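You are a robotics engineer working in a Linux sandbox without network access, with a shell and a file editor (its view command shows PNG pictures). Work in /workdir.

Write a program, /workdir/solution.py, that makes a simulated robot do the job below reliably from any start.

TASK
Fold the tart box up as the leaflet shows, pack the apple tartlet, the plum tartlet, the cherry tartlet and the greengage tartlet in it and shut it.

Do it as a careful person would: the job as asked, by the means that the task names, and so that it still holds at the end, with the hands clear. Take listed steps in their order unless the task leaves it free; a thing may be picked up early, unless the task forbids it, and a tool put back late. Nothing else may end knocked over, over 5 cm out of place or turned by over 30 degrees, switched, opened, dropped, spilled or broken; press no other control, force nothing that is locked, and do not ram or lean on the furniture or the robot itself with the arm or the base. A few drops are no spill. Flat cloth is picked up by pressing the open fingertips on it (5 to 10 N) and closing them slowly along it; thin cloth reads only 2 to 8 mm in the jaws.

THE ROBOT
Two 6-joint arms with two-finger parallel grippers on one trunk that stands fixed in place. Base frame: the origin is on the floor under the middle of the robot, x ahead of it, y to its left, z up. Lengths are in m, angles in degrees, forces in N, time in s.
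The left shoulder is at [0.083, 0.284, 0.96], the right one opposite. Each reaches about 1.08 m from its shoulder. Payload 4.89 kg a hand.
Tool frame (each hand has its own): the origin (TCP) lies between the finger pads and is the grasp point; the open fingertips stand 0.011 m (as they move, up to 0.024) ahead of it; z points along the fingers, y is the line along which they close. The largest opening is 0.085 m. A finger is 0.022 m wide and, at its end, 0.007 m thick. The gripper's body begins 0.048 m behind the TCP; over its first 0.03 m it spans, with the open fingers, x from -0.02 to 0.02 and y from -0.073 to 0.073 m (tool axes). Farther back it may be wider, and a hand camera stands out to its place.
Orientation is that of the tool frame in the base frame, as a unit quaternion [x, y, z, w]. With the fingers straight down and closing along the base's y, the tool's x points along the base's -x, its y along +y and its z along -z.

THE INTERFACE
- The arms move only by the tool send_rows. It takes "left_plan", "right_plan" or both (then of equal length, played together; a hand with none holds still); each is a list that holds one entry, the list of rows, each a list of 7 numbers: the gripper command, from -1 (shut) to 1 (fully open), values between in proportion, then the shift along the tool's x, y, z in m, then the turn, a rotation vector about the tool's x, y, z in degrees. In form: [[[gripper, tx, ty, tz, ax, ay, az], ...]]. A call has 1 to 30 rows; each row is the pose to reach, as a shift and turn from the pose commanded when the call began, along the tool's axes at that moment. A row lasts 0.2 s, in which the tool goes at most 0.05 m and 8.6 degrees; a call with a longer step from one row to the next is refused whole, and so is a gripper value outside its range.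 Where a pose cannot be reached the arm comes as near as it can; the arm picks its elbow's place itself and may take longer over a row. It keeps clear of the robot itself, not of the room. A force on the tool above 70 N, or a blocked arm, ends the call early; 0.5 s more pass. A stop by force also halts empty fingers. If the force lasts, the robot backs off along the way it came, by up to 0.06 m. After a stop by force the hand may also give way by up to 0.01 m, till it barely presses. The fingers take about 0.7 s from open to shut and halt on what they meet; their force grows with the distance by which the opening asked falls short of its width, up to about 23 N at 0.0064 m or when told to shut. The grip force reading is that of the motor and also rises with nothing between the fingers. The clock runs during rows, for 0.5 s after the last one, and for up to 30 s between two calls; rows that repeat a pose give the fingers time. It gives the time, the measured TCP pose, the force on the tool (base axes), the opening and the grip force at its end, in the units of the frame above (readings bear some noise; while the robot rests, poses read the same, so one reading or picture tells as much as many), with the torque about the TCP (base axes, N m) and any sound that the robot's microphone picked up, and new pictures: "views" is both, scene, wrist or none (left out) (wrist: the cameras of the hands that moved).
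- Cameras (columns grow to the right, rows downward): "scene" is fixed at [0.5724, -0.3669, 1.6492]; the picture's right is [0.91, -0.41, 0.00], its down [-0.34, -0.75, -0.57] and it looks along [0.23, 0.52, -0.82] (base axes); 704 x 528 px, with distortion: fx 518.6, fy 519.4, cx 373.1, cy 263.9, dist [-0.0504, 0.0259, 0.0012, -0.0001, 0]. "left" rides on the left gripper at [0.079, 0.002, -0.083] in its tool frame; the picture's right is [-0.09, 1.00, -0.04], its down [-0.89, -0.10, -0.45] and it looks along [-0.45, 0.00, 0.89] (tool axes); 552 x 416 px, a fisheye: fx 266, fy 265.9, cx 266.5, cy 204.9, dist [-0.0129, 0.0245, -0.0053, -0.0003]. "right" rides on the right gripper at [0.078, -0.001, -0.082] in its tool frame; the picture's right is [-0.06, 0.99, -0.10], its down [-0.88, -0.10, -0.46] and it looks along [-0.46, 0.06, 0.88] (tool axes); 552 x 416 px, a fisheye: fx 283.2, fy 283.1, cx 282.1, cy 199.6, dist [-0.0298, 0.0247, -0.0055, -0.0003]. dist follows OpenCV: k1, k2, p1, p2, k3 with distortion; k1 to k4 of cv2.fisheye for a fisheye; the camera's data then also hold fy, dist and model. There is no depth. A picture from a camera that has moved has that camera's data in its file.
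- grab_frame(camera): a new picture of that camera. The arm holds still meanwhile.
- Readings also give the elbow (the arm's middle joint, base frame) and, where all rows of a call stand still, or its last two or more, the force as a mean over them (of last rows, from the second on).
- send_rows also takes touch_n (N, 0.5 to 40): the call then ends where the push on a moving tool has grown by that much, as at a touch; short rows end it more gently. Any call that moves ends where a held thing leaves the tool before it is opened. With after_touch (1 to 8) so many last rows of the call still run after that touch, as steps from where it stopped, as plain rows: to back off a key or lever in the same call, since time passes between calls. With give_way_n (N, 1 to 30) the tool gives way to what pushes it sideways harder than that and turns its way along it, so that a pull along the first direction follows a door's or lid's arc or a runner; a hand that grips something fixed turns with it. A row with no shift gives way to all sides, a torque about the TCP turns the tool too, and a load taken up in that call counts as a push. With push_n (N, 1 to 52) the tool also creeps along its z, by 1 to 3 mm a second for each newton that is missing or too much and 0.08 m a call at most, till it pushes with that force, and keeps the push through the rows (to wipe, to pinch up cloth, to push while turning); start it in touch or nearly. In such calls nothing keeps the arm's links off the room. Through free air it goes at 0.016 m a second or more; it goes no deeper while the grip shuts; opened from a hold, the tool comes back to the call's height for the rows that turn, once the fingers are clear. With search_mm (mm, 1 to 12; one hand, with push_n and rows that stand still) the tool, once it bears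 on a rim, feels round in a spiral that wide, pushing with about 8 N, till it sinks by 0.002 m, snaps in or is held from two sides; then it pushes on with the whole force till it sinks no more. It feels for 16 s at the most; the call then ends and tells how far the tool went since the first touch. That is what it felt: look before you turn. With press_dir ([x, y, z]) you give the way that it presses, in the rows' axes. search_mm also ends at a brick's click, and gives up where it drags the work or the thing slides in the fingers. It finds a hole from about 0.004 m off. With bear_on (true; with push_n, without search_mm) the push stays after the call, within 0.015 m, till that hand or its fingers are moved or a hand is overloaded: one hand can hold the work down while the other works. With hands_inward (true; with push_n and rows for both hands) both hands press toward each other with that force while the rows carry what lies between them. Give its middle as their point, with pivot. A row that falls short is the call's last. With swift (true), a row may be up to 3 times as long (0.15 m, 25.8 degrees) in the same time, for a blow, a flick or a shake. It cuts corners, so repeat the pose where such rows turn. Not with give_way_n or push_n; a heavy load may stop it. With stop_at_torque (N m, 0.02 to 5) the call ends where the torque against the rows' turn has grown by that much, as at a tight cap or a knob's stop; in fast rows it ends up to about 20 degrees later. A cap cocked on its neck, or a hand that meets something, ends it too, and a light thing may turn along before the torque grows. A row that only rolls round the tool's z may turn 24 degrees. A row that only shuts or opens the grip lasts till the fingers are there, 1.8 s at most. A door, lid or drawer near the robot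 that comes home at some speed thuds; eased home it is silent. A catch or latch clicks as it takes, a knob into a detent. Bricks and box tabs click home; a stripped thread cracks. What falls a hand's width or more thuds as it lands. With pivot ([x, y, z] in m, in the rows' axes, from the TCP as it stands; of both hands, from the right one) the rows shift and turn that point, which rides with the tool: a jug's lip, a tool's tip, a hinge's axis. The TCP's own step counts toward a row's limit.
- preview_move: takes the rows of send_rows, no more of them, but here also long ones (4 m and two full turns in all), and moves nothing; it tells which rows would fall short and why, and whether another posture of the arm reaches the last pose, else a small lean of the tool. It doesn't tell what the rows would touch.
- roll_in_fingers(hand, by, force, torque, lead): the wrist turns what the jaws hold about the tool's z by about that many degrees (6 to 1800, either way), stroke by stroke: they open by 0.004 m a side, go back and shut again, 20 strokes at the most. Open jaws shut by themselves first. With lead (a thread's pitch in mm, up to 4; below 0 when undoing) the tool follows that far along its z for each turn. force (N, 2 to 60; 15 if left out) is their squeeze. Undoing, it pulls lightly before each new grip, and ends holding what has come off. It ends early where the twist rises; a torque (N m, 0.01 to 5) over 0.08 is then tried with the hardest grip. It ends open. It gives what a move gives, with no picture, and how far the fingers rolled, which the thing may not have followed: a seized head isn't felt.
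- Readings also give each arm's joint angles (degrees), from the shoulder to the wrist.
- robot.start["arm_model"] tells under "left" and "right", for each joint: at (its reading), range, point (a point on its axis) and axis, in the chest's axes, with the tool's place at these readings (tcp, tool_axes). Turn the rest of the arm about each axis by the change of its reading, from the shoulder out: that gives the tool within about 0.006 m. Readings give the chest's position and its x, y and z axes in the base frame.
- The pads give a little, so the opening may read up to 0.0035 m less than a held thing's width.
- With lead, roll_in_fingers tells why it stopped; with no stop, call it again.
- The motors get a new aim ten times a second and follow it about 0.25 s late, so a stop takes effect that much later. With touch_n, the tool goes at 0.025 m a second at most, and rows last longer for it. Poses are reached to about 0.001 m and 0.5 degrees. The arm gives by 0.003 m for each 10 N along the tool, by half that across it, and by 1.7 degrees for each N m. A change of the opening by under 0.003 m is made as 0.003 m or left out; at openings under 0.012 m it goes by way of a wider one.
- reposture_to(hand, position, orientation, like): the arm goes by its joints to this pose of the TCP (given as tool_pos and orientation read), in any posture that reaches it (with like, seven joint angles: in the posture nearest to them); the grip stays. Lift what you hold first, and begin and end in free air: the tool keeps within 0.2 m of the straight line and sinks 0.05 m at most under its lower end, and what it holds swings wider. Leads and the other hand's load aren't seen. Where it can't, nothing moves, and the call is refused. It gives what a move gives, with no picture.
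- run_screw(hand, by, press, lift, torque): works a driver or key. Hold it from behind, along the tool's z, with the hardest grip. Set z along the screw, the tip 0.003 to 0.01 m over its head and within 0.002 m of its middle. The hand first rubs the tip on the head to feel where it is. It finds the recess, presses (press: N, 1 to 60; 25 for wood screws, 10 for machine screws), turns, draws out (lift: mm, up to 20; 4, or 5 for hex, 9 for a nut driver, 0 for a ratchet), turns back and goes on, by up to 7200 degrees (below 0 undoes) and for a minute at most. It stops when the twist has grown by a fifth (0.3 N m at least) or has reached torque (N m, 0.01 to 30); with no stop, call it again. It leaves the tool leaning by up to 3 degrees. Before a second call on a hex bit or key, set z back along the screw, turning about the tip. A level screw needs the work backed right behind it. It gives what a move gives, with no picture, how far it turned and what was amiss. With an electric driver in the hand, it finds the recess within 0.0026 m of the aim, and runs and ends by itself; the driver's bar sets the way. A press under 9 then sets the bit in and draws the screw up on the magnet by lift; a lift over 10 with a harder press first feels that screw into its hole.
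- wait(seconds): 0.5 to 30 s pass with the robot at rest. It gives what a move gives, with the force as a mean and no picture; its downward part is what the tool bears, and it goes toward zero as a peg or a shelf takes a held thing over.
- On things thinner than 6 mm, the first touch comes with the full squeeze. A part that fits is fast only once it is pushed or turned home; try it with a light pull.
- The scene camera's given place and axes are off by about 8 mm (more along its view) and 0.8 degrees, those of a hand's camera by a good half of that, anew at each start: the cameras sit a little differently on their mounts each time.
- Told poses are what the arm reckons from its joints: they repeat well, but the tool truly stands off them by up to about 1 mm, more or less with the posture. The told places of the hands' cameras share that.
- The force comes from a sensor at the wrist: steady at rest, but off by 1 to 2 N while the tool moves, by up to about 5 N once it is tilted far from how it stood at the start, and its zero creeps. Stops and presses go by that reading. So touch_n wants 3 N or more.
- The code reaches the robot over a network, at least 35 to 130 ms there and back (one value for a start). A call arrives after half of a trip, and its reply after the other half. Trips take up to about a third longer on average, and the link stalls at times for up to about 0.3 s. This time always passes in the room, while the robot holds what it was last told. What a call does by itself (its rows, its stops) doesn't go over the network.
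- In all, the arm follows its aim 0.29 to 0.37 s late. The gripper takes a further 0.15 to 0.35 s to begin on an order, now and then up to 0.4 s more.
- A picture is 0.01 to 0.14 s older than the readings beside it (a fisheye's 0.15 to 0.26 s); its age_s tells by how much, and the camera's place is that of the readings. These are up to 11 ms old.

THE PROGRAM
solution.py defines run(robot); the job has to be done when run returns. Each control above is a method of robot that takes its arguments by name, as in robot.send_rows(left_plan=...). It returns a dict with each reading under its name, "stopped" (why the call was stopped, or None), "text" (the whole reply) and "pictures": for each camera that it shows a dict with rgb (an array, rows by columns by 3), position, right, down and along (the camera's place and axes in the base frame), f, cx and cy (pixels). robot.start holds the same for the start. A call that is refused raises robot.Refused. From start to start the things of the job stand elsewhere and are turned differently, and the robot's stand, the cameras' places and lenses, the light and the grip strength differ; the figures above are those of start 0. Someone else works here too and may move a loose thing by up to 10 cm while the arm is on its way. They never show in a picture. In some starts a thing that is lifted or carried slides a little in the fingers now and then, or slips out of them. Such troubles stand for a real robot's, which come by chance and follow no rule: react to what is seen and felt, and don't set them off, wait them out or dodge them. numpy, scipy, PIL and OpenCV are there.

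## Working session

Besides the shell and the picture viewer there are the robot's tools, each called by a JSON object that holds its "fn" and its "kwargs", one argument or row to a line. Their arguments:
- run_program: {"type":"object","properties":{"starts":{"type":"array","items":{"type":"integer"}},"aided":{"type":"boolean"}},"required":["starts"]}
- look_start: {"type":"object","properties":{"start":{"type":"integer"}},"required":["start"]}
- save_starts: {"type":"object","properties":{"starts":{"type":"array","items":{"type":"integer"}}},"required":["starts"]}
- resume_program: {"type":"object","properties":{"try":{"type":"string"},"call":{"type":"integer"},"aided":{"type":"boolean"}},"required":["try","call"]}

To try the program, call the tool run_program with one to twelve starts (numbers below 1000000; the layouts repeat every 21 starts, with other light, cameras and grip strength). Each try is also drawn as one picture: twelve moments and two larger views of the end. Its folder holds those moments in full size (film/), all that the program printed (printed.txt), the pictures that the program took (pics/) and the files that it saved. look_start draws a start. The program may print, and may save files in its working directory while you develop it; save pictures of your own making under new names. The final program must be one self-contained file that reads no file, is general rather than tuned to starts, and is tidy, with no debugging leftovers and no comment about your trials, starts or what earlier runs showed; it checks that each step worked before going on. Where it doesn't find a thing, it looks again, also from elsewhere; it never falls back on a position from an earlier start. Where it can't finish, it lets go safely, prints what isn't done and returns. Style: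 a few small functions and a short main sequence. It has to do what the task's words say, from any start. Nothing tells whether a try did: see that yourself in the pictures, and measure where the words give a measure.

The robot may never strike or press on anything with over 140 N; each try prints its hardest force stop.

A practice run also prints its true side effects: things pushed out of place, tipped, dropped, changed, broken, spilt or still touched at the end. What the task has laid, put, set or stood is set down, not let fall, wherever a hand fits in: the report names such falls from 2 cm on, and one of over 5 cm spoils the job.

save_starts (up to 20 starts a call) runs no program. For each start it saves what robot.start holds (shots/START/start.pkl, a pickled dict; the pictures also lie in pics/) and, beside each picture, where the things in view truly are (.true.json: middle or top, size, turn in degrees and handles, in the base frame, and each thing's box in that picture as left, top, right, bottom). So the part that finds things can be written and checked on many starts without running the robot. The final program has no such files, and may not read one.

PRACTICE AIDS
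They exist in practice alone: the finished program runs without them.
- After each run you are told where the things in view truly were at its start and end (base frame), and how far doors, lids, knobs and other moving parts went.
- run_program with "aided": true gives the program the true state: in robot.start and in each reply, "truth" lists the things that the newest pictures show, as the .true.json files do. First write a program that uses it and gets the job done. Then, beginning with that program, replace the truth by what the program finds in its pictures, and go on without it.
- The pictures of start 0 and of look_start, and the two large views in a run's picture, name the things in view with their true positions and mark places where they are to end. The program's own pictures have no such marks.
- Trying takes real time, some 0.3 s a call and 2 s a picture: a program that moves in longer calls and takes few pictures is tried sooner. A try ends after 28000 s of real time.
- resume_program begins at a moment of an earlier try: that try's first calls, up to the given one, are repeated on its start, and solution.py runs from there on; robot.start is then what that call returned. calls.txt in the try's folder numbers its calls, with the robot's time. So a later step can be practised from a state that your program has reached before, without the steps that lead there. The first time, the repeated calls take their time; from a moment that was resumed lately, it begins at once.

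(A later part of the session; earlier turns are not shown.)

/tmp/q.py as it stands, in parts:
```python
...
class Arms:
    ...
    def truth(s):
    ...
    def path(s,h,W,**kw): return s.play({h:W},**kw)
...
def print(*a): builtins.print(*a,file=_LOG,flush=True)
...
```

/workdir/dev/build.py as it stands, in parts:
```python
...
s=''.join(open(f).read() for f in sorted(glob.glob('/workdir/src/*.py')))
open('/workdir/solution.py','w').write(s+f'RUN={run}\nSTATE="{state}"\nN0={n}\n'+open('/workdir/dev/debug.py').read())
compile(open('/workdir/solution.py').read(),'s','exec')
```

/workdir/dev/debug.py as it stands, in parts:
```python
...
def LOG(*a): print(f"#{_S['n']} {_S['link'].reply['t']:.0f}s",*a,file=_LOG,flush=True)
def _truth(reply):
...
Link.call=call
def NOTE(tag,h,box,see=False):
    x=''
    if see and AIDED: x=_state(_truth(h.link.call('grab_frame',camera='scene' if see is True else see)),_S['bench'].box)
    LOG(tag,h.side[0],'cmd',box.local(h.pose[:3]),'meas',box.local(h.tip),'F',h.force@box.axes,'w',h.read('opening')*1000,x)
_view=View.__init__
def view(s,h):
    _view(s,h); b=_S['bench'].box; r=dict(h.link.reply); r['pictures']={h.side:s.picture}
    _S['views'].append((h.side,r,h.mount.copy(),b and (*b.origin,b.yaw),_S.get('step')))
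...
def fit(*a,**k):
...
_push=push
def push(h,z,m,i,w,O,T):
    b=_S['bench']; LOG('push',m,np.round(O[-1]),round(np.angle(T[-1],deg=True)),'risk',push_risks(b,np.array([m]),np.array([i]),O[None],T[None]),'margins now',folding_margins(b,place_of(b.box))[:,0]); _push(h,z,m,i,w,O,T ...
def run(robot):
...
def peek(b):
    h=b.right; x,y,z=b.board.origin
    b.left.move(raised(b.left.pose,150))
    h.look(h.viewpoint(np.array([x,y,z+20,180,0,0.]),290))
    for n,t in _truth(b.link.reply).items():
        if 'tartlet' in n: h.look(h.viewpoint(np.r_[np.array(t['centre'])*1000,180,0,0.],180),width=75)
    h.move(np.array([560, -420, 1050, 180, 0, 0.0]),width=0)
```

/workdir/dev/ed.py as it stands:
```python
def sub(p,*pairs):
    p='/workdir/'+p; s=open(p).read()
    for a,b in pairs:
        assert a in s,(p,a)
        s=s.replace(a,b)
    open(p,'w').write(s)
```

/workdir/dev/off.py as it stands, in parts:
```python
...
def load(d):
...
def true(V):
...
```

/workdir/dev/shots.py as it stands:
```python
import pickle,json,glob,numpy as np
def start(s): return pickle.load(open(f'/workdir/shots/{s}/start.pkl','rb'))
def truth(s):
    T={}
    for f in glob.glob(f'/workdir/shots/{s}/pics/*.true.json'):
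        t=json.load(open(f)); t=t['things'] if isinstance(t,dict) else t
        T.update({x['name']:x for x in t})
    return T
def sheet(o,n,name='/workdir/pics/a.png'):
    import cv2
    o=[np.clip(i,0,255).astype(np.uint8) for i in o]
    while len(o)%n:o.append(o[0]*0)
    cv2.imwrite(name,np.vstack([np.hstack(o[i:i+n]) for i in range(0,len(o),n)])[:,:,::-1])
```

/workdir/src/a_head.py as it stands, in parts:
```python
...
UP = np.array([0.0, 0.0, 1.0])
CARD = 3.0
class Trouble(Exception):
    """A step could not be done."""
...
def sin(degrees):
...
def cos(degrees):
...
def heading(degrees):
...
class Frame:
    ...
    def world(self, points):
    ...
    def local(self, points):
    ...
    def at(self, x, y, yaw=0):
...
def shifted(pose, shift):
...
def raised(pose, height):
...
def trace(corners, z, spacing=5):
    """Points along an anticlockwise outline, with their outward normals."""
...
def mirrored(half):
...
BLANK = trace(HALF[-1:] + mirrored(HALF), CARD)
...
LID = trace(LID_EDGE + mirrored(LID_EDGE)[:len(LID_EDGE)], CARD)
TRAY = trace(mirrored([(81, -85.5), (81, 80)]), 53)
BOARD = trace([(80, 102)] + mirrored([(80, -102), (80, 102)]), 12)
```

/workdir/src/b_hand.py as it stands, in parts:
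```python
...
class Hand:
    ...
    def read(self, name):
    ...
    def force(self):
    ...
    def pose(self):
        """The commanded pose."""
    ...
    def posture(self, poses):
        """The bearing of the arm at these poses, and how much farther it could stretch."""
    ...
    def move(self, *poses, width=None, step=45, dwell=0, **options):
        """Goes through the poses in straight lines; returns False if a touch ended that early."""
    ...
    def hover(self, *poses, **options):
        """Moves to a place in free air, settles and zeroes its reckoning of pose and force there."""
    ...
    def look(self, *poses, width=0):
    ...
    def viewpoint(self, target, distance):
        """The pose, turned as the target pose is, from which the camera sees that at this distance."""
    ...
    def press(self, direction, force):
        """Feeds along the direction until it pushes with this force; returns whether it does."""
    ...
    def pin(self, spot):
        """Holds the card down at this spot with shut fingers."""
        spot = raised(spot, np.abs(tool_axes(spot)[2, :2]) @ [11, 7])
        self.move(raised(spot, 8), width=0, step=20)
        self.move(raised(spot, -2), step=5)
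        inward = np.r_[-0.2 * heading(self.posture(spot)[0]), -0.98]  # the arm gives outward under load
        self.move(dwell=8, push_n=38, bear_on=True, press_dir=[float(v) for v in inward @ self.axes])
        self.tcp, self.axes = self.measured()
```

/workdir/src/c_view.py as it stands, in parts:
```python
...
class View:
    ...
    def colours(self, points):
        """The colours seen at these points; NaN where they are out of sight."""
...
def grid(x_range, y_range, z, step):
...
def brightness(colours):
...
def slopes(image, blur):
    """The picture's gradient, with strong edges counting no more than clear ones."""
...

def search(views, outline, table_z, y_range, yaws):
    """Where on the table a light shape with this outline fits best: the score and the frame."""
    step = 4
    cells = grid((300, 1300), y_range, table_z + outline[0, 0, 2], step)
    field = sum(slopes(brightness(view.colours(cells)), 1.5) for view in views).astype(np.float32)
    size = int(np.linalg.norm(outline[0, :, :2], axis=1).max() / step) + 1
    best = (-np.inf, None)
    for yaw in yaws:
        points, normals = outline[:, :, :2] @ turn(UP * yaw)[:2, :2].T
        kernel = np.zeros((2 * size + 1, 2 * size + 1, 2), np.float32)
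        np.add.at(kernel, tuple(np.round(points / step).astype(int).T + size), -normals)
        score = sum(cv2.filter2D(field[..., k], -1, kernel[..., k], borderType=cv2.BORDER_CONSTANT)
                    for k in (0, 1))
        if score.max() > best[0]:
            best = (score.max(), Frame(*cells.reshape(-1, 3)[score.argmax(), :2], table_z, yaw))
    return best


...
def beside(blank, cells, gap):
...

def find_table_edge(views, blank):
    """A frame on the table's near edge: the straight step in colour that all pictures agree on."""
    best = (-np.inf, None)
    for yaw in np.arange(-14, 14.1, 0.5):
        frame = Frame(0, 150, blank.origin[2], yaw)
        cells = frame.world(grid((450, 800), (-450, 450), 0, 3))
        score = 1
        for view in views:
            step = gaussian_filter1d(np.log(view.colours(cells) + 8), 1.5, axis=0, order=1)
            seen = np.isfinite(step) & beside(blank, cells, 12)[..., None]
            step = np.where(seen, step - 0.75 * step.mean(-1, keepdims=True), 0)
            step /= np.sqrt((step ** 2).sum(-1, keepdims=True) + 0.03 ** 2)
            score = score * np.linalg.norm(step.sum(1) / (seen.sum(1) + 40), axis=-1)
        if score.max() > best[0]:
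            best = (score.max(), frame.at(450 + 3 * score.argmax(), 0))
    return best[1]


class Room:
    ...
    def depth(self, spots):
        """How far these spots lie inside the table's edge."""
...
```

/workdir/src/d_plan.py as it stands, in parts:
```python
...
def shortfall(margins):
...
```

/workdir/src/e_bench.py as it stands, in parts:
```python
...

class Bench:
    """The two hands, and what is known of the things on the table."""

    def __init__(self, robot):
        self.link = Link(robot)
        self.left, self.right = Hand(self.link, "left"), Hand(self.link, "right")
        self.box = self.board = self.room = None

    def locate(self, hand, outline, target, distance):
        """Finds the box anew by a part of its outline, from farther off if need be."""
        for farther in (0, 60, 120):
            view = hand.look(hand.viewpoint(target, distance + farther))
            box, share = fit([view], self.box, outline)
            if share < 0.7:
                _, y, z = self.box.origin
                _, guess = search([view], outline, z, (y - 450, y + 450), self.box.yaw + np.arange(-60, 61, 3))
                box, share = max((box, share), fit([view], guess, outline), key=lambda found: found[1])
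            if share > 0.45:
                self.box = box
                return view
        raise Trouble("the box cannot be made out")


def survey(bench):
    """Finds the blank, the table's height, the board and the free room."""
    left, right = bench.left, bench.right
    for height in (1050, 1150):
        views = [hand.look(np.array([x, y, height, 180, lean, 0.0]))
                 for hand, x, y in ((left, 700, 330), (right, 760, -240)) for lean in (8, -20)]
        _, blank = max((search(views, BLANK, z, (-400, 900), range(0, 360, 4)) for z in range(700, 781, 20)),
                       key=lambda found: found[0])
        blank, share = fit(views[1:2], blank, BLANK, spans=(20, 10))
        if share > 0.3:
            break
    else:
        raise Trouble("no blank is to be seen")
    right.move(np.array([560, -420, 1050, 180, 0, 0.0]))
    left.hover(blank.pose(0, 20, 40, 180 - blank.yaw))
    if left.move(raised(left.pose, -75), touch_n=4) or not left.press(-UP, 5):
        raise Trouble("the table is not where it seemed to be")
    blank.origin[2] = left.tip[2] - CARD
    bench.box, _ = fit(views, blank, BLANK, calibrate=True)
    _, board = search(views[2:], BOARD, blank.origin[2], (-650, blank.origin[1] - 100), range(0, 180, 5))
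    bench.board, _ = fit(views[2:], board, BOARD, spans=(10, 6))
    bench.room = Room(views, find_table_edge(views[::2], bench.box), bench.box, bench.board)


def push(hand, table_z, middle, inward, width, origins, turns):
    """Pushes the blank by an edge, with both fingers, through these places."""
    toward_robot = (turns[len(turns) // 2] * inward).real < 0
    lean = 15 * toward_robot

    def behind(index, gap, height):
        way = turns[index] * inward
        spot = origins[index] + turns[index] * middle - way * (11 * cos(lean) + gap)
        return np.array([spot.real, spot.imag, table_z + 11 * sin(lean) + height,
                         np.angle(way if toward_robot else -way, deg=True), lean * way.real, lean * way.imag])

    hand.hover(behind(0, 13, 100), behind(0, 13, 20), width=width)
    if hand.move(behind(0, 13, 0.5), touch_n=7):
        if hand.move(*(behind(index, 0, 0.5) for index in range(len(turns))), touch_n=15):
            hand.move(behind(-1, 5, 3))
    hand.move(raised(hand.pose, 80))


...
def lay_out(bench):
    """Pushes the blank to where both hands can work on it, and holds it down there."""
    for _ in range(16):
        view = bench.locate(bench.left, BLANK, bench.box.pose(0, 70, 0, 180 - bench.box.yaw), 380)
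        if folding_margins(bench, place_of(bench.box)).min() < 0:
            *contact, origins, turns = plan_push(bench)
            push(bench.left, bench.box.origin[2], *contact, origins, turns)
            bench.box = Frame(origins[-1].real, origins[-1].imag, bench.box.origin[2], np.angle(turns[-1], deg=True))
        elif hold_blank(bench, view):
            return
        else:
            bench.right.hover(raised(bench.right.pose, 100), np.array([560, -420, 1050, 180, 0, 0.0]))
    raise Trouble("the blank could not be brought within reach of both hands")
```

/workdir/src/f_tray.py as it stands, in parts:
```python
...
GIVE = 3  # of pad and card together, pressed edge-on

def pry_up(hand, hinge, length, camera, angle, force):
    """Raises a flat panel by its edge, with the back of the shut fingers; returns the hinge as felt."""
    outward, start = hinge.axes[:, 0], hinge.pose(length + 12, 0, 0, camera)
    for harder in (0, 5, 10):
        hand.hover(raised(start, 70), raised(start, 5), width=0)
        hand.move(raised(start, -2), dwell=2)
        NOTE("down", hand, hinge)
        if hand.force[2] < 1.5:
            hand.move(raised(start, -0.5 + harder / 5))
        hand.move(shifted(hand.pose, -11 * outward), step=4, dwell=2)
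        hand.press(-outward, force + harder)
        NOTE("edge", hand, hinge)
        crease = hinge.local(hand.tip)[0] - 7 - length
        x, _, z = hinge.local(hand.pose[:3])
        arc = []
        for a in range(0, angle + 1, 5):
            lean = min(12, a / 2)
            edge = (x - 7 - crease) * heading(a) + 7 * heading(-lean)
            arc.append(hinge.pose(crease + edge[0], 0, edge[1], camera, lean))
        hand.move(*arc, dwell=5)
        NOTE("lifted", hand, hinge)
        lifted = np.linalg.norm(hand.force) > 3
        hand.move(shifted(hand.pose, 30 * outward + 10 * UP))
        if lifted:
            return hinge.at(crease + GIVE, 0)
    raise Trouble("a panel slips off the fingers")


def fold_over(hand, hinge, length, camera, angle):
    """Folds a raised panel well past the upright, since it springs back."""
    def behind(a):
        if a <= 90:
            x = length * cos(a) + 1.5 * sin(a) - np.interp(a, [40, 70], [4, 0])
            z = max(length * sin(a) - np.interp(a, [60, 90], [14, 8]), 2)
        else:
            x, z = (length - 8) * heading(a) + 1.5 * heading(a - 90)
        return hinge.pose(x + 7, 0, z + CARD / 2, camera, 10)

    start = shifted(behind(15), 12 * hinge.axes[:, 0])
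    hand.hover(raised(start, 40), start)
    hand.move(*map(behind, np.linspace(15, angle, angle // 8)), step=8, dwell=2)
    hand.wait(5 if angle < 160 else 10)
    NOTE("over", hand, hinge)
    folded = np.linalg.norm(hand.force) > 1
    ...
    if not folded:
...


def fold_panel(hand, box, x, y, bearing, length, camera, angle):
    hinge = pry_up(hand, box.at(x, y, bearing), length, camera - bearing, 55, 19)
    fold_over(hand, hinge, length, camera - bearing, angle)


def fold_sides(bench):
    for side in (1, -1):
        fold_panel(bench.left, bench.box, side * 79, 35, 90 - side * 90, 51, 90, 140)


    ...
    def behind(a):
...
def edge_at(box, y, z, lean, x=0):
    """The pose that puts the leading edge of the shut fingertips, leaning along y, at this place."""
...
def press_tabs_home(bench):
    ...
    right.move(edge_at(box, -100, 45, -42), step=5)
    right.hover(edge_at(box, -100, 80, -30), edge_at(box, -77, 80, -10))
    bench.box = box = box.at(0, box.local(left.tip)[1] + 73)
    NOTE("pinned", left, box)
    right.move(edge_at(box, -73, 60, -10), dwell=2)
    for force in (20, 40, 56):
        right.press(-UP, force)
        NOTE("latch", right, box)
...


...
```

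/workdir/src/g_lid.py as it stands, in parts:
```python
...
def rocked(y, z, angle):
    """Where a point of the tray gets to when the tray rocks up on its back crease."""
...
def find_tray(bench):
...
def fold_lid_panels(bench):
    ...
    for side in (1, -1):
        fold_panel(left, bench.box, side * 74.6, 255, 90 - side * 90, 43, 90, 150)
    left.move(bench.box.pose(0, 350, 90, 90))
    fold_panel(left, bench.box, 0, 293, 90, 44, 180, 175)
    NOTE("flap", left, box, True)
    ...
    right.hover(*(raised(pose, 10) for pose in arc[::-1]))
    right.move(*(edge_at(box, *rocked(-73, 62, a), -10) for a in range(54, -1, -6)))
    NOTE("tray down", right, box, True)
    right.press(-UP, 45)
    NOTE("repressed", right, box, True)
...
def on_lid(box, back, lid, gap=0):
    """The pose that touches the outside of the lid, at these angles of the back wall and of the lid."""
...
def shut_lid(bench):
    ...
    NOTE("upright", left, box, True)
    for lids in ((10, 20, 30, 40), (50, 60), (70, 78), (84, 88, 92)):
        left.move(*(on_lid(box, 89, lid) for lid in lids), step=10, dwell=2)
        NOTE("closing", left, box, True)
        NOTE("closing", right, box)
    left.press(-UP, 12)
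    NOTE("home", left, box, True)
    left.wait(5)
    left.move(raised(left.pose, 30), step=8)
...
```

```bash
cd /workdir && python - <<'E'
import sys,re; sys.path.insert(0,'dev')
from ed import sub
s=open('src/f_tray.py').read()
a=s.index('def pry_up'); b=s.index('def fold_over')
s=s[:a]+'''def pry_up(hand, hinge, length, camera, angle, force):
    """Raises a flat panel by its edge, with the back of the shut fingers; returns the hinge as felt."""
    outward, start = hinge.axes[:, 0], hinge.pose(length + 12, 0, 0, camera)
    for attempt in range(4):
        hand.hover(raised(start, 70), raised(start, 5), width=0)
        hand.move(raised(start, -2.5 - attempt), dwell=2)
        NOTE("down", hand, hinge)
        if hand.force[2] < 1.5:  # the panel overhangs the table
            hand.move(raised(start, -0.5))
        hand.move(shifted(hand.pose, -10 * outward), step=4, dwell=2)
        pressed = hand.press(-outward, force + 2 * attempt)
        NOTE("edge", hand, hinge)
        crease = hinge.local(hand.tip)[0] - 7 - length
        radius = hinge.local(hand.pose[:3])[0] - 7 - crease
        arc = []
        for a in range(0, angle + 1, 5):
            lean = min(12, a / 2)
            x, z = radius * heading(a) + 7 * heading(-lean)
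            arc.append(hinge.pose(crease + x, 0, z, camera, lean))
        hand.move(*arc, dwell=5)
        NOTE("lifted", hand, hinge)
        lifted = pressed and np.linalg.norm(hand.force) > 3
        hand.move(shifted(hand.pose, 30 * outward + 10 * UP))
        if lifted:
            return hinge.at(crease + GIVE, 0)
        start = shifted(start, 4 * outward)
    raise Trouble("a panel slips off the fingers")


'''+s[b:]
open('src/f_tray.py','w').write(s)
sub('src/f_tray.py',
('''def fold_panel(hand, box, x, y, bearing, length, camera, angle):
    hinge = pry_up(hand, box.at(x, y, bearing), length, camera - bearing, 55, 19)
    fold_over(hand, hinge, length, camera - bearing, angle)
''','''def fold_panel(hand, hinge, length, camera, angle, aside=0):
    """Pries a panel up in line with the hand that holds the card, and folds it over clear of that hand."""
    hinge = pry_up(hand, hinge, length, camera, 55, 17)
    fold_over(hand, hinge.at(0, aside), length, camera, angle)
'''),
('fold_panel(bench.left, bench.box, side * 79, 35, 90 - side * 90, 51, 90, 140)','fold_panel(bench.left, bench.box.at(side * 79, -10, 90 - side * 90), 51, side * 90, 140, side * 45)'),
('''    right.hover(edge_at(box, -100, 80, -30), edge_at(box, -77, 80, -10))
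''','''    right.hover(edge_at(box, -100, 80, -30, -48), box.pose(-48, -84, 80, 180, 0, -4))
'''),
('''    right.move(edge_at(box, -73, 60, -10), dwell=2)
''','''    right.move(box.pose(-48, -82, 58, 180, 0, -4), dwell=2)
'''))
sub('src/b_hand.py',('push_n=38','push_n=44'))
sub('src/g_lid.py',
('fold_panel(left, bench.box, side * 74.6, 255, 90 - side * 90, 43, 90, 150)','fold_panel(left, bench.box.at(side * 74.6, 210, 90 - side * 90), 43, side * 90, 150, side * 45)'),
('fold_panel(left, bench.box, 0, 293, 90, 44, 180, 175)','fold_panel(left, bench.box.at(0, 293, 90), 44, 90, 175)'),
('''    right.move(*(edge_at(box, *rocked(-73, 62, a), -10) for a in range(54, -1, -6)))
    NOTE("tray down", right, box, True)
''','''    right.move(*(box.pose(0, *rocked(-80, 58, a), 180, 0, -4) for a in range(54, -1, -6)))
'''),
('''    for lids in ((10, 20, 30, 40), (50, 60), (70, 78), (84, 88, 92)):
        left.move(*(on_lid(box, 89, lid) for lid in lids), step=10, dwell=2)
        NOTE("closing", left, box, True)
        NOTE("closing", right, box)
    left.press(-UP, 12)
    NOTE("home", left, box, True)
''','''    for lids in ((10, 20, 30, 40, 50, 60), (70, 78, 84, 88, 94)):
        left.move(*(on_lid(box, 89, lid) for lid in lids), step=10, dwell=2)
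        NOTE("closing", left, box, True)
'''))
sub('src/c_view.py',
('''def search(views, outline, table_z, y_range, yaws):
    """Where on the table a light shape with this outline fits best: the score and the frame."""
    step = 4
    cells = grid((300, 1300), y_range, table_z + outline[0, 0, 2], step)
    field = sum(slopes(brightness(view.colours(cells)), 1.5) for view in views).astype(np.float32)
''','''def search(views, outline, table_z, yaws, within):
    """Where, within a part of the table, a light shape with this outline fits best: score and frame."""
    step = 4
    cells = grid((300, 1300), (-650, 900), table_z + outline[0, 0, 2], step)
    field = sum(slopes(brightness(view.colours(cells)), 1.5) for view in views).astype(np.float32)
    field[~within(cells)] = 0
'''))
sub('src/e_bench.py',
('''                _, y, z = self.box.origin
                _, guess = search([view], outline, z, (y - 450, y + 450), self.box.yaw + np.arange(-60, 61, 3))
''','''                _, guess = search([view], outline, self.box.origin[2], self.box.yaw + np.arange(-90, 91, 3),
                                  lambda cells: ~beside(self.box, cells, 200))
'''),
('''search(views, BLANK, z, (-400, 900), range(0, 360, 4)) for z in range(700, 781, 20)),
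                       key''','''search(views, BLANK, z, range(0, 360, 4), lambda cells: cells[..., 1] > -400)
                        for z in range(700, 781, 20)), key'''),
('''    _, board = search(views[2:], BOARD, blank.origin[2], (-650, blank.origin[1] - 100), range(0, 180, 5))
''','''    _, board = search(views[2:], BOARD, blank.origin[2], range(0, 180, 5),
                      lambda cells: beside(bench.box, cells, 15) & (cells[..., 1] < blank.origin[1] - 100))
'''),
('right.move(np.array([560, -420, 1050, 180, 0, 0.0]))','right.move(ASIDE)'),
('raised(bench.right.pose, 100), np.array([560, -420, 1050, 180, 0, 0.0]))','raised(bench.right.pose, 100), ASIDE)'),
('class Bench:','ASIDE = np.array([480, -560, 1080, 180, 0, 0.0])\n\n\nclass Bench:'),
('''def push(hand, table_z, middle, inward, width, origins, turns):
    """Pushes the blank by an edge, with both fingers, through these places."""
''','''def push(bench, middle, inward, width, origins, turns):
    """Pushes the blank by an edge, with both fingers, through these places."""
    hand = bench.left
    overhanging = bench.room.depth(origins + turns * middle).max() < -60
    level = bench.box.origin[2] - 10 * overhanging
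'''),
('table_z + 11 * sin(lean) + height','level + 11 * sin(lean) + height'),
('behind(0, 13, 20), width','behind(0, 13, 25), width'),
('''    for _ in range(16):
        view''','''    for pushes in range(16):
        view'''),
('.min() < 0:','.min() < -1.5 * pushes:'),
('push(bench.left, bench.box.origin[2], *contact','push(bench, *contact'))
sub('dev/debug.py',('def push(h,z,m,i,w,O,T):','def push(b,m,i,w,O,T):'),('_push(h,z,m,i,w,O,T)','_push(b,m,i,w,O,T)'),('h.move(np.array([560, -420, 1050, 180, 0, 0.0]),width=0)','h.move(ASIDE,width=0)'))
E
cat > dev/t3.py <<'E'
exec(open('/workdir/dev/off.py').read())
o=[];o2=[]
for d in sorted(glob.glob('/workdir/runs/042_*')):
    H,V=load(d); T=true(V)
    P=[v for v in V if v.extra[2]=='peek']
    H['right'].mount=[v for v in V if v.hand.side=='right'][-1].extra[0]
    z=P[0].extra[1][2]; c=np.array(T['pastry board']['centre'])*1000
    o.append(np.nan_to_num(P[0].colours(grid((c[0]-180,c[0]+179.5),(c[1]-180,c[1]+179.5),z+30,1))))
    row=[]
    tn=[t for n,t in {x['name']:x for x in (P[0].reply['truth'] if isinstance(P[0].reply['truth'],list) else P[0].reply['truth']['things'])}.items() if 'tartlet' in n]
    for v,t in zip(P[1:],tn):
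        c=np.array(t['centre'])*1000
        row.append(np.nan_to_num(v.colours(grid((c[0]-45,c[0]+44.9),(c[1]-45,c[1]+44.9),z+30,.5))))
    while len(row)<4: row.append(np.zeros((180,180,3)))
    o.append(np.vstack([np.hstack(row[:2]),np.hstack(row[2:])]))
sheet(o,4)
E
python dev/t3.py
```

```text
(no output)
```

View /workdir/pics/a.png

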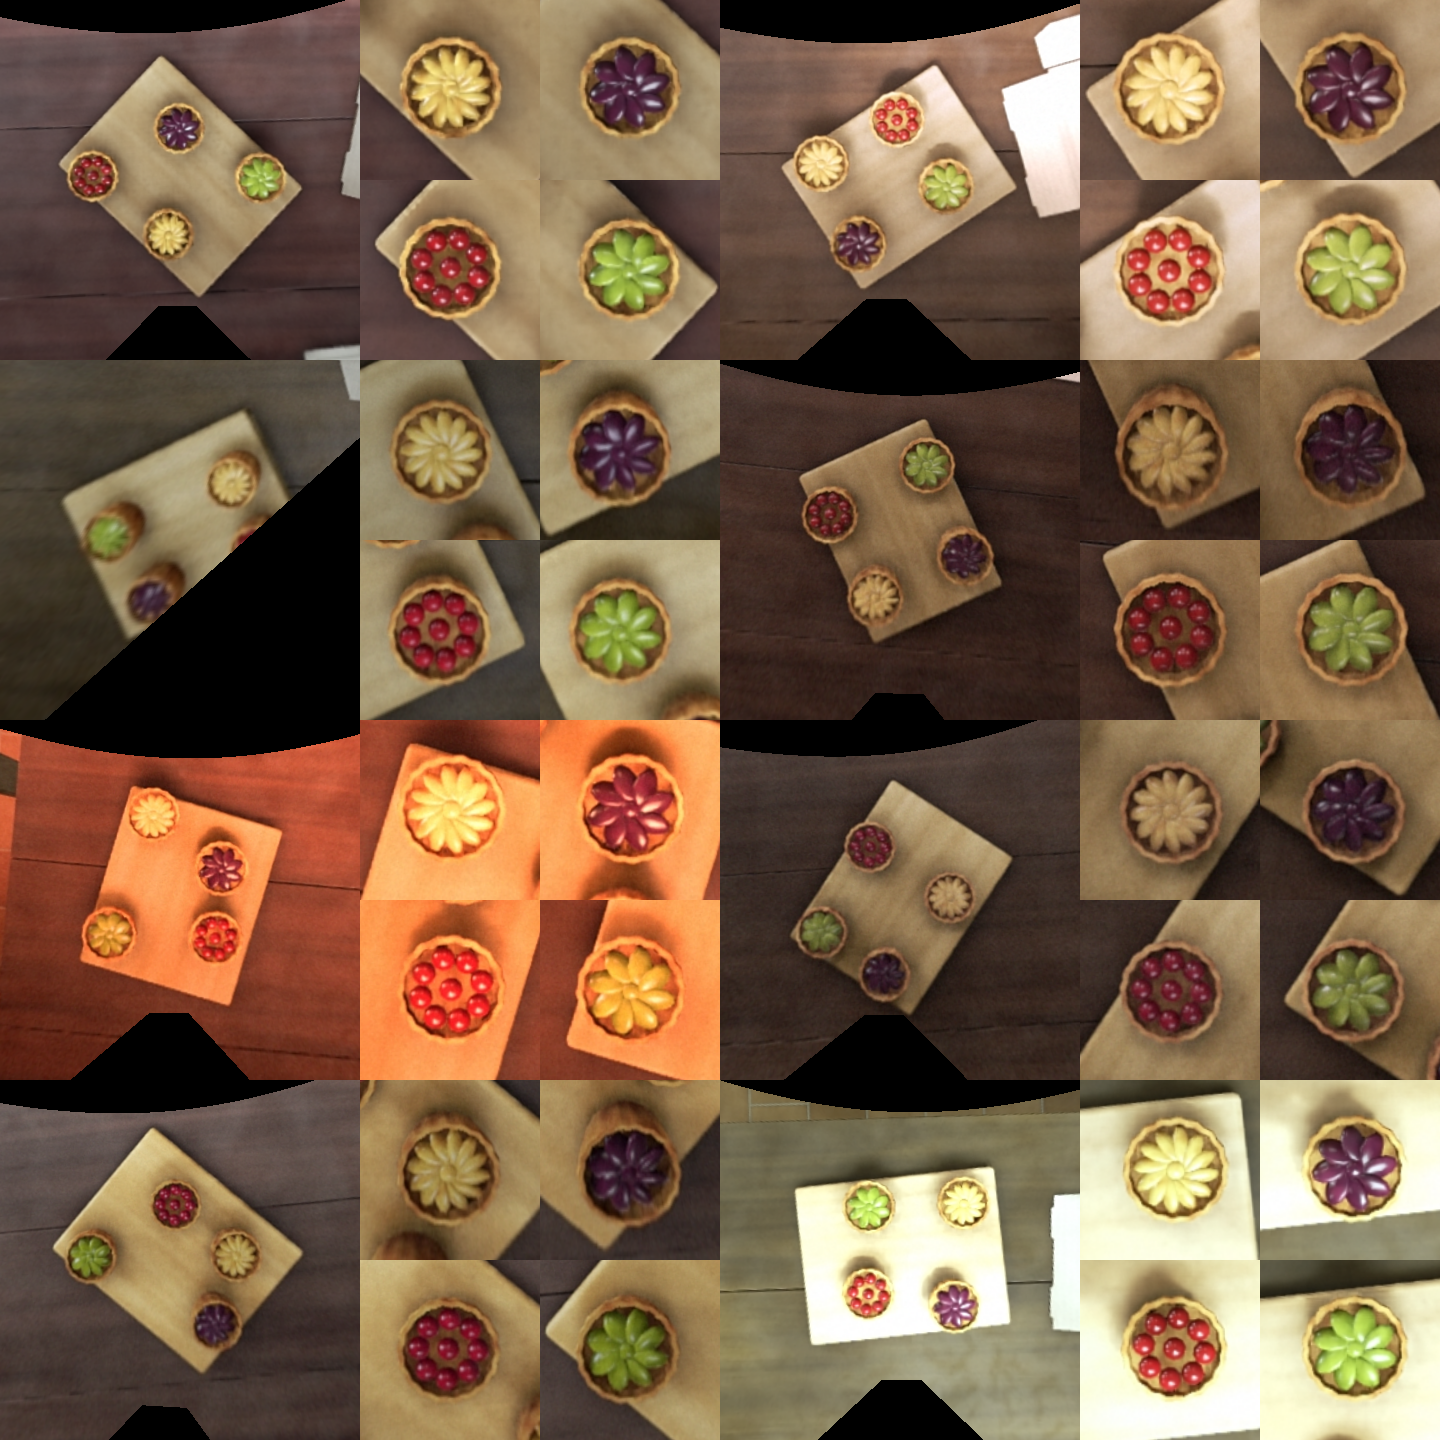

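```bash
cd /workdir && grep -c -E "ASIDE|within|aside" src/*.py && python dev/build.py survey shut_lid && python - <<'E'
exec(open('/workdir/dev/off.py').read())
for s in range(0,21,2):
    T=truth(s); print(s,[(n[:2],np.round(np.array(t['size'])*1000).astype(int).tolist(),round(t['centre'][2]*1000-T['tart box']['centre'][2]*1000+1.5,1)) for n,t in T.items() if 'tartlet' in n or 'board' in n])
E
```

```text
src/a_head.py:0
src/b_hand.py:1
src/c_view.py:5
src/d_plan.py:2
src/e_bench.py:4
src/f_tray.py:2
src/g_lid.py:0
src/h_pack.py:0
0 [('ap', [52, 52, 20], 22.5), ('pl', [52, 52, 20], 22.5), ('ch', [52, 52, 20], 22.5), ('gr', [52, 52, 20], 22.5)]
2 [('ap', [58, 58, 22], 23.5), ('pl', [58, 58, 22], 23.5), ('ch', [58, 58, 22], 23.5), ('gr', [58, 58, 22], 23.5), ('pa', [167, 204, 13], 6.5)]
4 [('ap', [50, 50, 20], 21.5), ('pl', [50, 50, 20], 21.5), ('ch', [50, 50, 20], 21.5), ('gr', [50, 50, 20], 21.5), ('pa', [159, 214, 11], 5.5)]
6 [('ap', [53, 53, 21], 22.5), ('pl', [53, 53, 21], 22.5), ('ch', [53, 53, 21], 22.5), ('gr', [53, 53, 21], 22.5), ('pa', [170, 216, 12], 5.5)]
8 [('ap', [51, 51, 21], 22.5), ('pl', [51, 51, 21], 22.5), ('ch', [51, 51, 21], 22.5), ('gr', [51, 51, 21], 22.5), ('pa', [166, 189, 12], 6.5)]
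10 [('ap', [56, 56, 19], 21.5), ('pl', [56, 56, 19], 21.5), ('ch', [56, 56, 19], 21.5), ('gr', [56, 56, 19], 21.5)]
12 [('ap', [55, 55, 21], 22.5), ('pl', [55, 55, 21], 22.5), ('ch', [55, 55, 21], 22.5), ('gr', [55, 55, 21], 22.5)]
14 [('ap', [55, 55, 20], 22.5), ('pl', [55, 55, 20], 22.5), ('ch', [55, 55, 20], 22.5), ('gr', [55, 55, 20], 22.5), ('pa', [170, 198, 12], 6.5)]
16 [('ap', [53, 53, 19], 21.5), ('pl', [53, 53, 19], 21.5), ('ch', [53, 53, 19], 21.5), ('gr', [53, 53, 19], 21.5)]
18 [('ap', [50, 50, 21], 21.5), ('pl', [50, 50, 21], 21.5), ('ch', [50, 50, 21], 21.5), ('gr', [50, 50, 21], 21.5)]
20 [('ap', [57, 57, 20], 22.5), ('pl', [57, 57, 20], 22.5), ('ch', [57, 57, 20], 22.5), ('gr', [57, 57, 20], 22.5), ('pa', [155, 204, 12], 6.5)]
```

```bash
cd /workdir && cat > src/h_pack.py <<'E'


# ---------------------------------------------------------------- the tartlets

def roundness(image):
    """For each pixel of 1 mm, how strongly rings of a tartlet's size surround it, in its weakest quarter."""
    slope = np.nan_to_num([gaussian_filter(np.log(image + 20), (1, 1, 0), order) for order in ((1, 0, 0), (0, 1, 0))])
    slope = (slope / np.sqrt((slope ** 2).sum((0, 3), keepdims=True) + 0.08 ** 2)).astype(np.float32)
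    offsets = np.mgrid[-32:33, -32:33]
    distance = np.hypot(*offsets) + 1e-9
    quarters = []
    for bearing in range(0, 360, 90):
        energy = 0
        for radius in range(20, 30):
            arc = np.maximum(1 - np.abs(distance - radius), 0) * (np.tensordot(heading(bearing), offsets, 1) > 0)
            step = sum(cv2.filter2D(slope[k], -1, arc * offsets[k] / distance / arc.sum()) for k in (0, 1))
            energy = energy + (step ** 2).sum(-1)
        quarters.append(energy)
    return np.prod(quarters, 0) ** 0.25


def find_tartlets(view, centre, span):
    """The tops of the tartlets that are seen around this point and at its height, the clearest first."""
    cells = grid((-span, span), (-span, span), 0, 1) + centre
    score, tops = roundness(view.colours(cells)), []
    while score.max() > 0.05 and len(tops) < 5:
        tops.append(np.r_[cells.reshape(-1, 3)[score.argmax()], score.max()])
        score[np.linalg.norm(cells - tops[-1][:3], axis=-1) < 45] = 0
    return tops


def pack(bench):
    pass
E
cat > dev/t4.py <<'E'
exec(open('/workdir/dev/off.py').read())
np.set_printoptions(precision=2)
for d in sorted(glob.glob('/workdir/runs/042_*')):
    H,V=load(d); T=true(V)
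    P=[v for v in V if v.extra[2]=='peek']
    H['right'].mount=[v for v in V if v.hand.side=='right'][-1].extra[0]
    z=P[0].extra[1][2]; c=np.array(T['pastry board']['centre'])*1000
    C=np.array([t['centre'] for n,t in T.items() if 'tartlet' in n])*1000
    t0=time.time(); F=find_tartlets(P[0],np.r_[c[:2],z+32],200); t0=time.time()-t0
    print(d[-7:],'%.1fs'%t0,' '.join('%.1f/%.2f'%(np.linalg.norm(C[:,:2]-f[:2],axis=1).min(),f[3]) for f in F),end='  | ')
    tn=[t for n,t in {x['name']:x for x in (P[0].reply['truth'] if isinstance(P[0].reply['truth'],list) else P[0].reply['truth']['things'])}.items() if 'tartlet' in n]
    for v,t in zip(P[1:],tn):
        c=np.array(t['centre'])*1000; F=find_tartlets(v,np.r_[c[:2],z+32],50)
        print('%d,%d/%.2f'%(*(F[0][:2]-c[:2]).round(),F[0][3]),end=' ')
    print()
E
python dev/t4.py
```

```text
_start1 2.5s 1.0/4.40 1.4/3.79 1.0/3.27 2.2/2.65 44.0/0.77  | -1,0/3.38 -1,-1/4.00 -1,0/4.55 0,-1/3.42 
start10 2.4s 1.4/3.75 1.0/3.62 1.0/3.18 1.0/2.92 47.0/0.81  | -1,-1/3.59 -1,0/3.49 1,-1/3.25 0,0/3.41 
start11 2.3s 4.2/2.08 5.0/1.70 9.2/1.52 50.0/0.74 41.6/0.65  | 1,-5/2.96 1,-6/3.15 1,-6/3.28 1,-5/3.17 
start12 2.3s 1.4/4.98 1.0/4.58 0.0/4.29 0.0/2.78 45.6/0.66  | 0,0/3.40 0,0/3.81 -1,0/4.78 -1,0/4.09 
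start14 2.3s 1.0/3.47 0.0/3.37 0.0/2.91 0.0/2.80 156.0/1.10  | 0,0/3.02 -1,0/2.99 0,0/3.13 1,0/3.01 
start19 2.4s 1.4/4.52 1.4/4.05 1.4/3.51 1.0/2.27 46.7/1.11  | 1,0/3.10 0,1/4.53 0,0/3.38 -1,1/3.49 
_start5 2.3s 2.0/3.89 3.0/3.32 2.2/3.21 2.0/2.32 48.8/0.67  | 0,-1/2.33 0,-2/3.64 0,-2/4.00 -1,-2/3.24 
_start6 2.2s 2.0/3.47 2.0/3.01 2.0/2.92 2.2/2.74 46.0/1.06  | 0,3/3.53 -1,2/2.76 0,2/3.42 0,2/3.29 
```

```bash
cd /workdir && python - <<'E'
s=open('src/h_pack.py').read()
s=s[:s.index('def find_tartlets')].replace('def roundness','''RADIUS, HEIGHT = 29, 20
JAWS_OPEN = 70
SLOTS = np.array([(x, y, CARD + HEIGHT) for x in (-31, 31) for y in (34, -28)])


def roundness''')+'''def find_tartlets(view, centre, span):
    """The tops of the tartlets that are seen around this point and at its height, the clearest first."""
    cells = grid((-span, span), (-span, span), 0, 1) + centre
    score, tops = roundness(view.colours(cells)), []
    while score.max() > 1.6:
        tops.append(cells.reshape(-1, 3)[score.argmax()])
        NOTE("round", score.max(), tops[-1], view)
        score[np.linalg.norm(cells - tops[-1], axis=-1) < 45] = 0
    return tops


def in_tray(bench, top):
    return (np.abs(bench.box.local(top)[:2]) < [79, 84]).all()


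def standing(bench, view, top):
    """Moves a top along the line of sight, to the height that goes with what the tartlet stands on."""
    on_board = (np.abs(bench.board.local(top)[:2]) < BOARD[0, :, :2].max(0) + 12).all()
    z = bench.box.origin[2] + HEIGHT + (CARD if in_tray(bench, top) else on_board * BOARD[0, 0, 2])
    sight = top - view.camera()[0]
    return top + sight * (z - top[2]) / sight[2]


def loose_tartlets(bench, count):
    """Looks for the tartlets outside the tray: over the board, and then round about."""
    hand, box, tops = bench.right, bench.box, []
    for spot in (bench.board.origin, (bench.board.origin + box.origin) / 2, box.world([120, -60, 0])):
        view = hand.look(hand.viewpoint(np.r_[spot, 180, 0, 0], 320))
        if spot is bench.board.origin:
            bench.board = find_board([view], box, lambda cells: np.linalg.norm(cells - spot, axis=-1) < 230)
        for top in find_tartlets(view, spot + 30 * UP, 210):
            top = standing(bench, view, top)
            if not in_tray(bench, top) and all(np.linalg.norm(top - other) > 40 for other in tops):
                tops.append(top)
        if len(tops) >= count:
            break
    return tops[:count]


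def choose_grip(bench, top, others, leans, width):
    """The grip on a tartlet's rim that is in reach and keeps clear of the others and of the tray's walls.

    The hand leans only about the line on which the jaws close, away from its camera."""
    camera, lean = (values.ravel() for values in np.meshgrid(np.arange(0, 360, 3), leans))
    away = -heading(camera).T
    poses = np.c_[top[:2] - 7 * sin(lean)[:, None] * away, top[2] - 6 - 7 * cos(lean), camera, lean[:, None] * away]
    bearing, spare_reach = bench.right.posture(poses)

    def clearance(spots, height, half_breadth, half_span):
        spots = (spots[:, None] - poses[:, :2] @ [1, 1j]) / (away @ [1, 1j]) - height * sin(lean) / cos(lean)
        return np.maximum(np.abs(spots.real) - half_breadth, np.abs(spots.imag) - half_span).min(0, initial=99)

    rims = np.add.outer(np.reshape(others, (-1, 3)) @ [1, 1j, 0], RADIUS * 1j ** np.arange(0, 4, 0.1)).ravel()
    margins = np.array([2 * clearance(rims, 6, (11 + 6 * sin(lean)) / cos(lean), width / 2 + 7),
                        2 * clearance(bench.box.world(WALLS[0]) @ [1, 1j, 0], 43, 14, width / 2 + 24),
                        4 * spare_reach, 2 * (178 - np.abs((camera - bearing) % 360 - 180))])
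    best = (shortfall(margins) + lean + np.abs(camera - 180) / 200).argmin()
    NOTE("grip", poses[best], margins[:, best])
    return poses[best]


def squeeze(hand):
    """Closes the jaws bit by bit till they hold lightly; returns whether they found anything."""
    for width in range(61, 39, -3):
        hand.move(width=width, dwell=2)
        NOTE("squeeze", width, hand.read("gripper_force"))
        if hand.read("gripper_force") > 1.15:
            return True
    return False


def release(hand, width):
    hand.move(width=width, dwell=3)
    hand.move(shifted(hand.pose, -25 * hand.axes[:, 2]), step=8)
    hand.move(raised(hand.pose, 70))


def take(bench, top, others):
    """Grips a tartlet after a last look at it; returns the hand's lean, or None if it holds nothing."""
    hand = bench.right
    grip = choose_grip(bench, top, others, np.arange(12, 47, 2), JAWS_OPEN)
    seen = find_tartlets(hand.look(raised(grip, 80), raised(grip, 36), width=JAWS_OPEN), top, 50)
    if seen and np.linalg.norm(seen[0] - top) < 10:
        grip = shifted(grip, seen[0] - top)
        hand.move(raised(grip, 20), step=10)
        if hand.move(grip, step=2.5, touch_n=4) and squeeze(hand):
            return np.linalg.norm(grip[4:])
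    release(hand, JAWS_OPEN)
    return None


def put(bench, lean, top, others):
    """Carries the tartlet over the walls, sees how it sits in the fingers, and sets it down."""
    hand = bench.right
    grip = choose_grip(bench, top, others, [lean], hand.width + 8)
    level = bench.box.origin[2] + 74
    hand.move(raised(hand.pose, level - hand.pose[2]), raised(grip, level - grip[2]), step=18)
    expected = top + (level - grip[2]) * UP
    seen = find_tartlets(hand.look(width=hand.width), expected, 50)
    NOTE("carried", hand.read("gripper_force"), [top - expected for top in seen])
    if hand.read("gripper_force") > 0.5:
        grip = shifted(grip, np.clip(expected - seen[0], -12, 12)) if seen else grip
        hand.move(raised(grip, 50), raised(grip, 26), step=12)
        hand.move(raised(grip, -0.5), step=2.5, touch_n=4)
        NOTE("set", hand, bench.box)
    release(hand, hand.width + 8)


def nearer_spot(bench, others):
    """The free spot on the board that is nearest to the right arm."""
    spots = bench.board.world(grid((-50, 51), (-70, 71), BOARD[0, 0, 2] + HEIGHT, 5)).reshape(-1, 3)
    crowding = sum(np.maximum(80 - np.linalg.norm(spots - other, axis=1), 0) for other in others)
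    return spots[(np.linalg.norm(spots - bench.right.shoulder, axis=1) + 5 * crowding).argmin()]


def pack(bench):
    """Sets the tartlets in the tray's corners; one that is too far off is first brought nearer."""
    for _ in range(16):
        view = find_tray(bench)
        slots = bench.box.world(SLOTS)
        inside = [top for top in find_tartlets(view, slots.mean(0), 90) if in_tray(bench, top)]
        astray = [top for top in inside if np.linalg.norm(slots - top, axis=1).min() > 7]
        if len(inside) == len(slots) and not astray:
            return
        loose = [] if astray else loose_tartlets(bench, len(slots) - len(inside))
        if not astray + loose:
            raise Trouble("a tartlet is not to be seen")
        top = min(astray + loose, key=lambda top: np.linalg.norm(top - bench.right.shoulder))
        others = [other for other in inside + loose if other is not top]
        lean = take(bench, top, others)
        if lean:
            slot = max(slots, key=lambda slot: min([50] + [np.linalg.norm(slot - other) for other in others]))
            put(bench, lean, slot if lean < 19 else nearer_spot(bench, others), others)
    raise Trouble("the tartlets could not all be set in the box")
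'''
open('src/h_pack.py','w').write(s)
import sys; sys.path.insert(0,'dev')
from ed import sub
sub('src/a_head.py',('BOARD = trace','WALLS = trace([(77.5, 79.5)] + mirrored([(77.5, -75.5), (77.5, 79.5)]), 53)\nBOARD = trace'),
('TRAY = trace(mirrored([(81, -85.5), (81, 80)]), 53)','TRAY = trace(mirrored([(81, -87), (81, 80)]), 53)'))
sub('src/c_view.py',('def find_table_edge','''def find_board(views, box, within):
    _, board = search(views, BOARD, box.origin[2], range(0, 180, 5), within)
    return fit(views, board, BOARD, spans=(12, 8))[0]


def find_table_edge'''))
sub('src/e_bench.py',('''    _, board = search(views[2:], BOARD, blank.origin[2], range(0, 180, 5),
                      lambda cells: beside(bench.box, cells, 15) & (cells[..., 1] < blank.origin[1] - 100))
    bench.board, _ = fit(views[2:], board, BOARD, spans=(10, 6))
''','''    bench.board = find_board(views[2:], bench.box,
                             lambda cells: beside(bench.box, cells, 15) & (cells[..., 1] < blank.origin[1] - 100))
'''))
sub('src/h_pack.py',('lambda cells: np.linalg.norm(cells - spot, axis=-1) < 230)','lambda cells: (np.linalg.norm(cells - spot, axis=-1) < 230)\n                                     & (np.abs(box.local(cells)[..., :2] - [0, 100]) > [110, 190]).any(-1))'))
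sub('dev/debug.py',('''def NOTE(tag,h,box,see=False):
    x=\'\'
''','''def NOTE(tag,h,box,see=False):
    x=\'\'
    if tag=='round':
        C=[(np.array(t['centre'])*1000+[0,0,t['size'][2]*500]-box,n[:2],t.get('tilt')) for n,t in _truth(_S['link'].reply).items() if 'tartlet' in n]
        return LOG('round',round(float(h),1),_S['bench'].box.local(box),*(min(C,key=lambda c:np.linalg.norm(c[0])) if C else ''))
    if not isinstance(h,Hand): return LOG(tag,h,box)
'''))
E
python dev/build.py pack shut_lid 042_start12
```

```text
resume 042_start12 206
```

{"fn": "resume_program", "kwargs": {
  "try": "042_start12",
  "call": 206,
  "aided": true
}}

```text
start 12: the program ran to its end; ended at 942 s after 133 calls; force stops 0; side effects: none; picture: runs/045_start12/film.png
truly, at the start (base frame, m): tart box middle [0.726, 0.116, 0.741], turned -9.0 degrees; apple tartlet middle [1.059, -0.215, 0.762], turned 102.0 degrees; tart box inside top [0.726, 0.118, 0.742], turned -9.0 degrees; plum tartlet middle [1.018, -0.125, 0.762], turned -13.0 degrees; cherry tartlet middle [0.977, -0.26, 0.762], turned 120.0 degrees; greengage tartlet middle [0.927, -0.164, 0.762], turned 102.0 degrees; tart box left side middle [0.623, 0.133, 0.741], turned to -0.0 degrees (shut 90.0, open 0.0); tart box left back ear middle [0.64, 0.241, 0.741], turned to 0.0 degrees (shut 90.0, open 0.0); tart box left front ear middle [0.606, 0.024, 0.741], turned to -0.0 degrees (shut 90.0, open 0.0); tart box back wall middle [0.743, 0.225, 0.741], turned to -0.0 degrees (shut 90.0, open 0.0); tart box front wall middle [0.709, 0.008, 0.741], turned to -0.0 degrees (shut 90.0, open 0.0); tart box left lid wing middle [0.667, 0.346, 0.741], turned to 0.0 degrees (shut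 90.0, open 0.0); tart box wall top middle [0.704, -0.021, 0.741], turned to -0.0 degrees (shut 90.0, open 0.0); tart box inner wall middle [0.7, -0.049, 0.741], turned to -0.0 degrees (shut 90.0, open 0.0); tart box lid middle [0.76, 0.328, 0.741], turned to 0.0 degrees (shut 90.0, open 0.0); tart box right side middle [0.829, 0.1, 0.741], turned to -0.0 degrees (shut 90.0, open 0.0)
truly, at the end (base frame, m): tart box middle [0.724, 0.106, 0.741], turned -5.0 degrees; apple tartlet middle [1.059, -0.215, 0.762], turned 102.0 degrees; tart box inside top [0.724, 0.108, 0.742], turned -5.0 degrees; plum tartlet middle [1.018, -0.125, 0.762], turned -13.0 degrees; cherry tartlet middle [0.69, 0.08, 0.753], turned -93.0 degrees; greengage tartlet middle [0.695, 0.143, 0.753], turned 123.0 degrees; pastry board middle [1.002, -0.19, 0.746], turned -65.0 degrees; tart box lid flap middle [0.744, 0.349, 0.871], turned to 103.3 degrees (shut 90.0, open 0.0); tart box lid middle [0.74, 0.298, 0.813], turned to -0.1 degrees (shut 90.0, open 0.0); tart box right lid wing middle [0.816, 0.284, 0.831], turned to 83.6 degrees (shut 90.0, open 0.0); tart box left lid wing middle [0.662, 0.297, 0.831], turned to 83.1 degrees (shut 90.0, open 0.0); tart box right side middle [0.803, 0.1, 0.767], turned to 89.0 degrees (shut 90.0, open 0.0); tart box wall top middle [0.717, 0.026, 0.792], turned to 84.2 degrees (shut 90.0, open 0.0); tart box front wall middle [0.716, 0.022, 0.767], turned to 89.5 degrees (shut 90.0, open 0.0); tart box inner wall middle [0.717, 0.03, 0.768], turned to 94.9 degrees (shut 90.0, open 0.0); tart box back wall middle [0.732, 0.212, 0.755], turned to 33.7 degrees (shut 90.0, open 0.0)
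truly, parts that move: tart box left side turns from 90 (shut) to 0 (open) degrees: -0 at the start, -0 to 134.6 on the way, 89.2 at the end; tart box left back ear turns from 90 (shut) to 0 (open) degrees: 0 at the start, -0.7 to 145.4 on the way, 84.3 at the end; tart box left front ear turns from 90 (shut) to 0 (open) degrees: -0 at the start, -0.7 to 144.1 on the way, 89.6 at the end; tart box back wall turns from 90 (shut) to 0 (open) degrees: -0 at the start, -0.1 to 90.3 on the way, 33.7 at the end; tart box front wall turns from 90 (shut) to 0 (open) degrees: -0 at the start, -0 to 91.7 on the way, 89.5 at the end; tart box left lid wing turns from 90 (shut) to 0 (open) degrees: 0 at the start, 0 to 142.1 on the way, 83.1 at the end; tart box wall top turns from 90 (shut) to 0 (open) degrees: -0 at the start, -0 to 84.3 on the way, 84.2 at the end; tart box inner wall turns from 90 (shut) to 0 (open) degrees: -0 at the start, -2.9 to 121 on the way, 94.9 at the end
```

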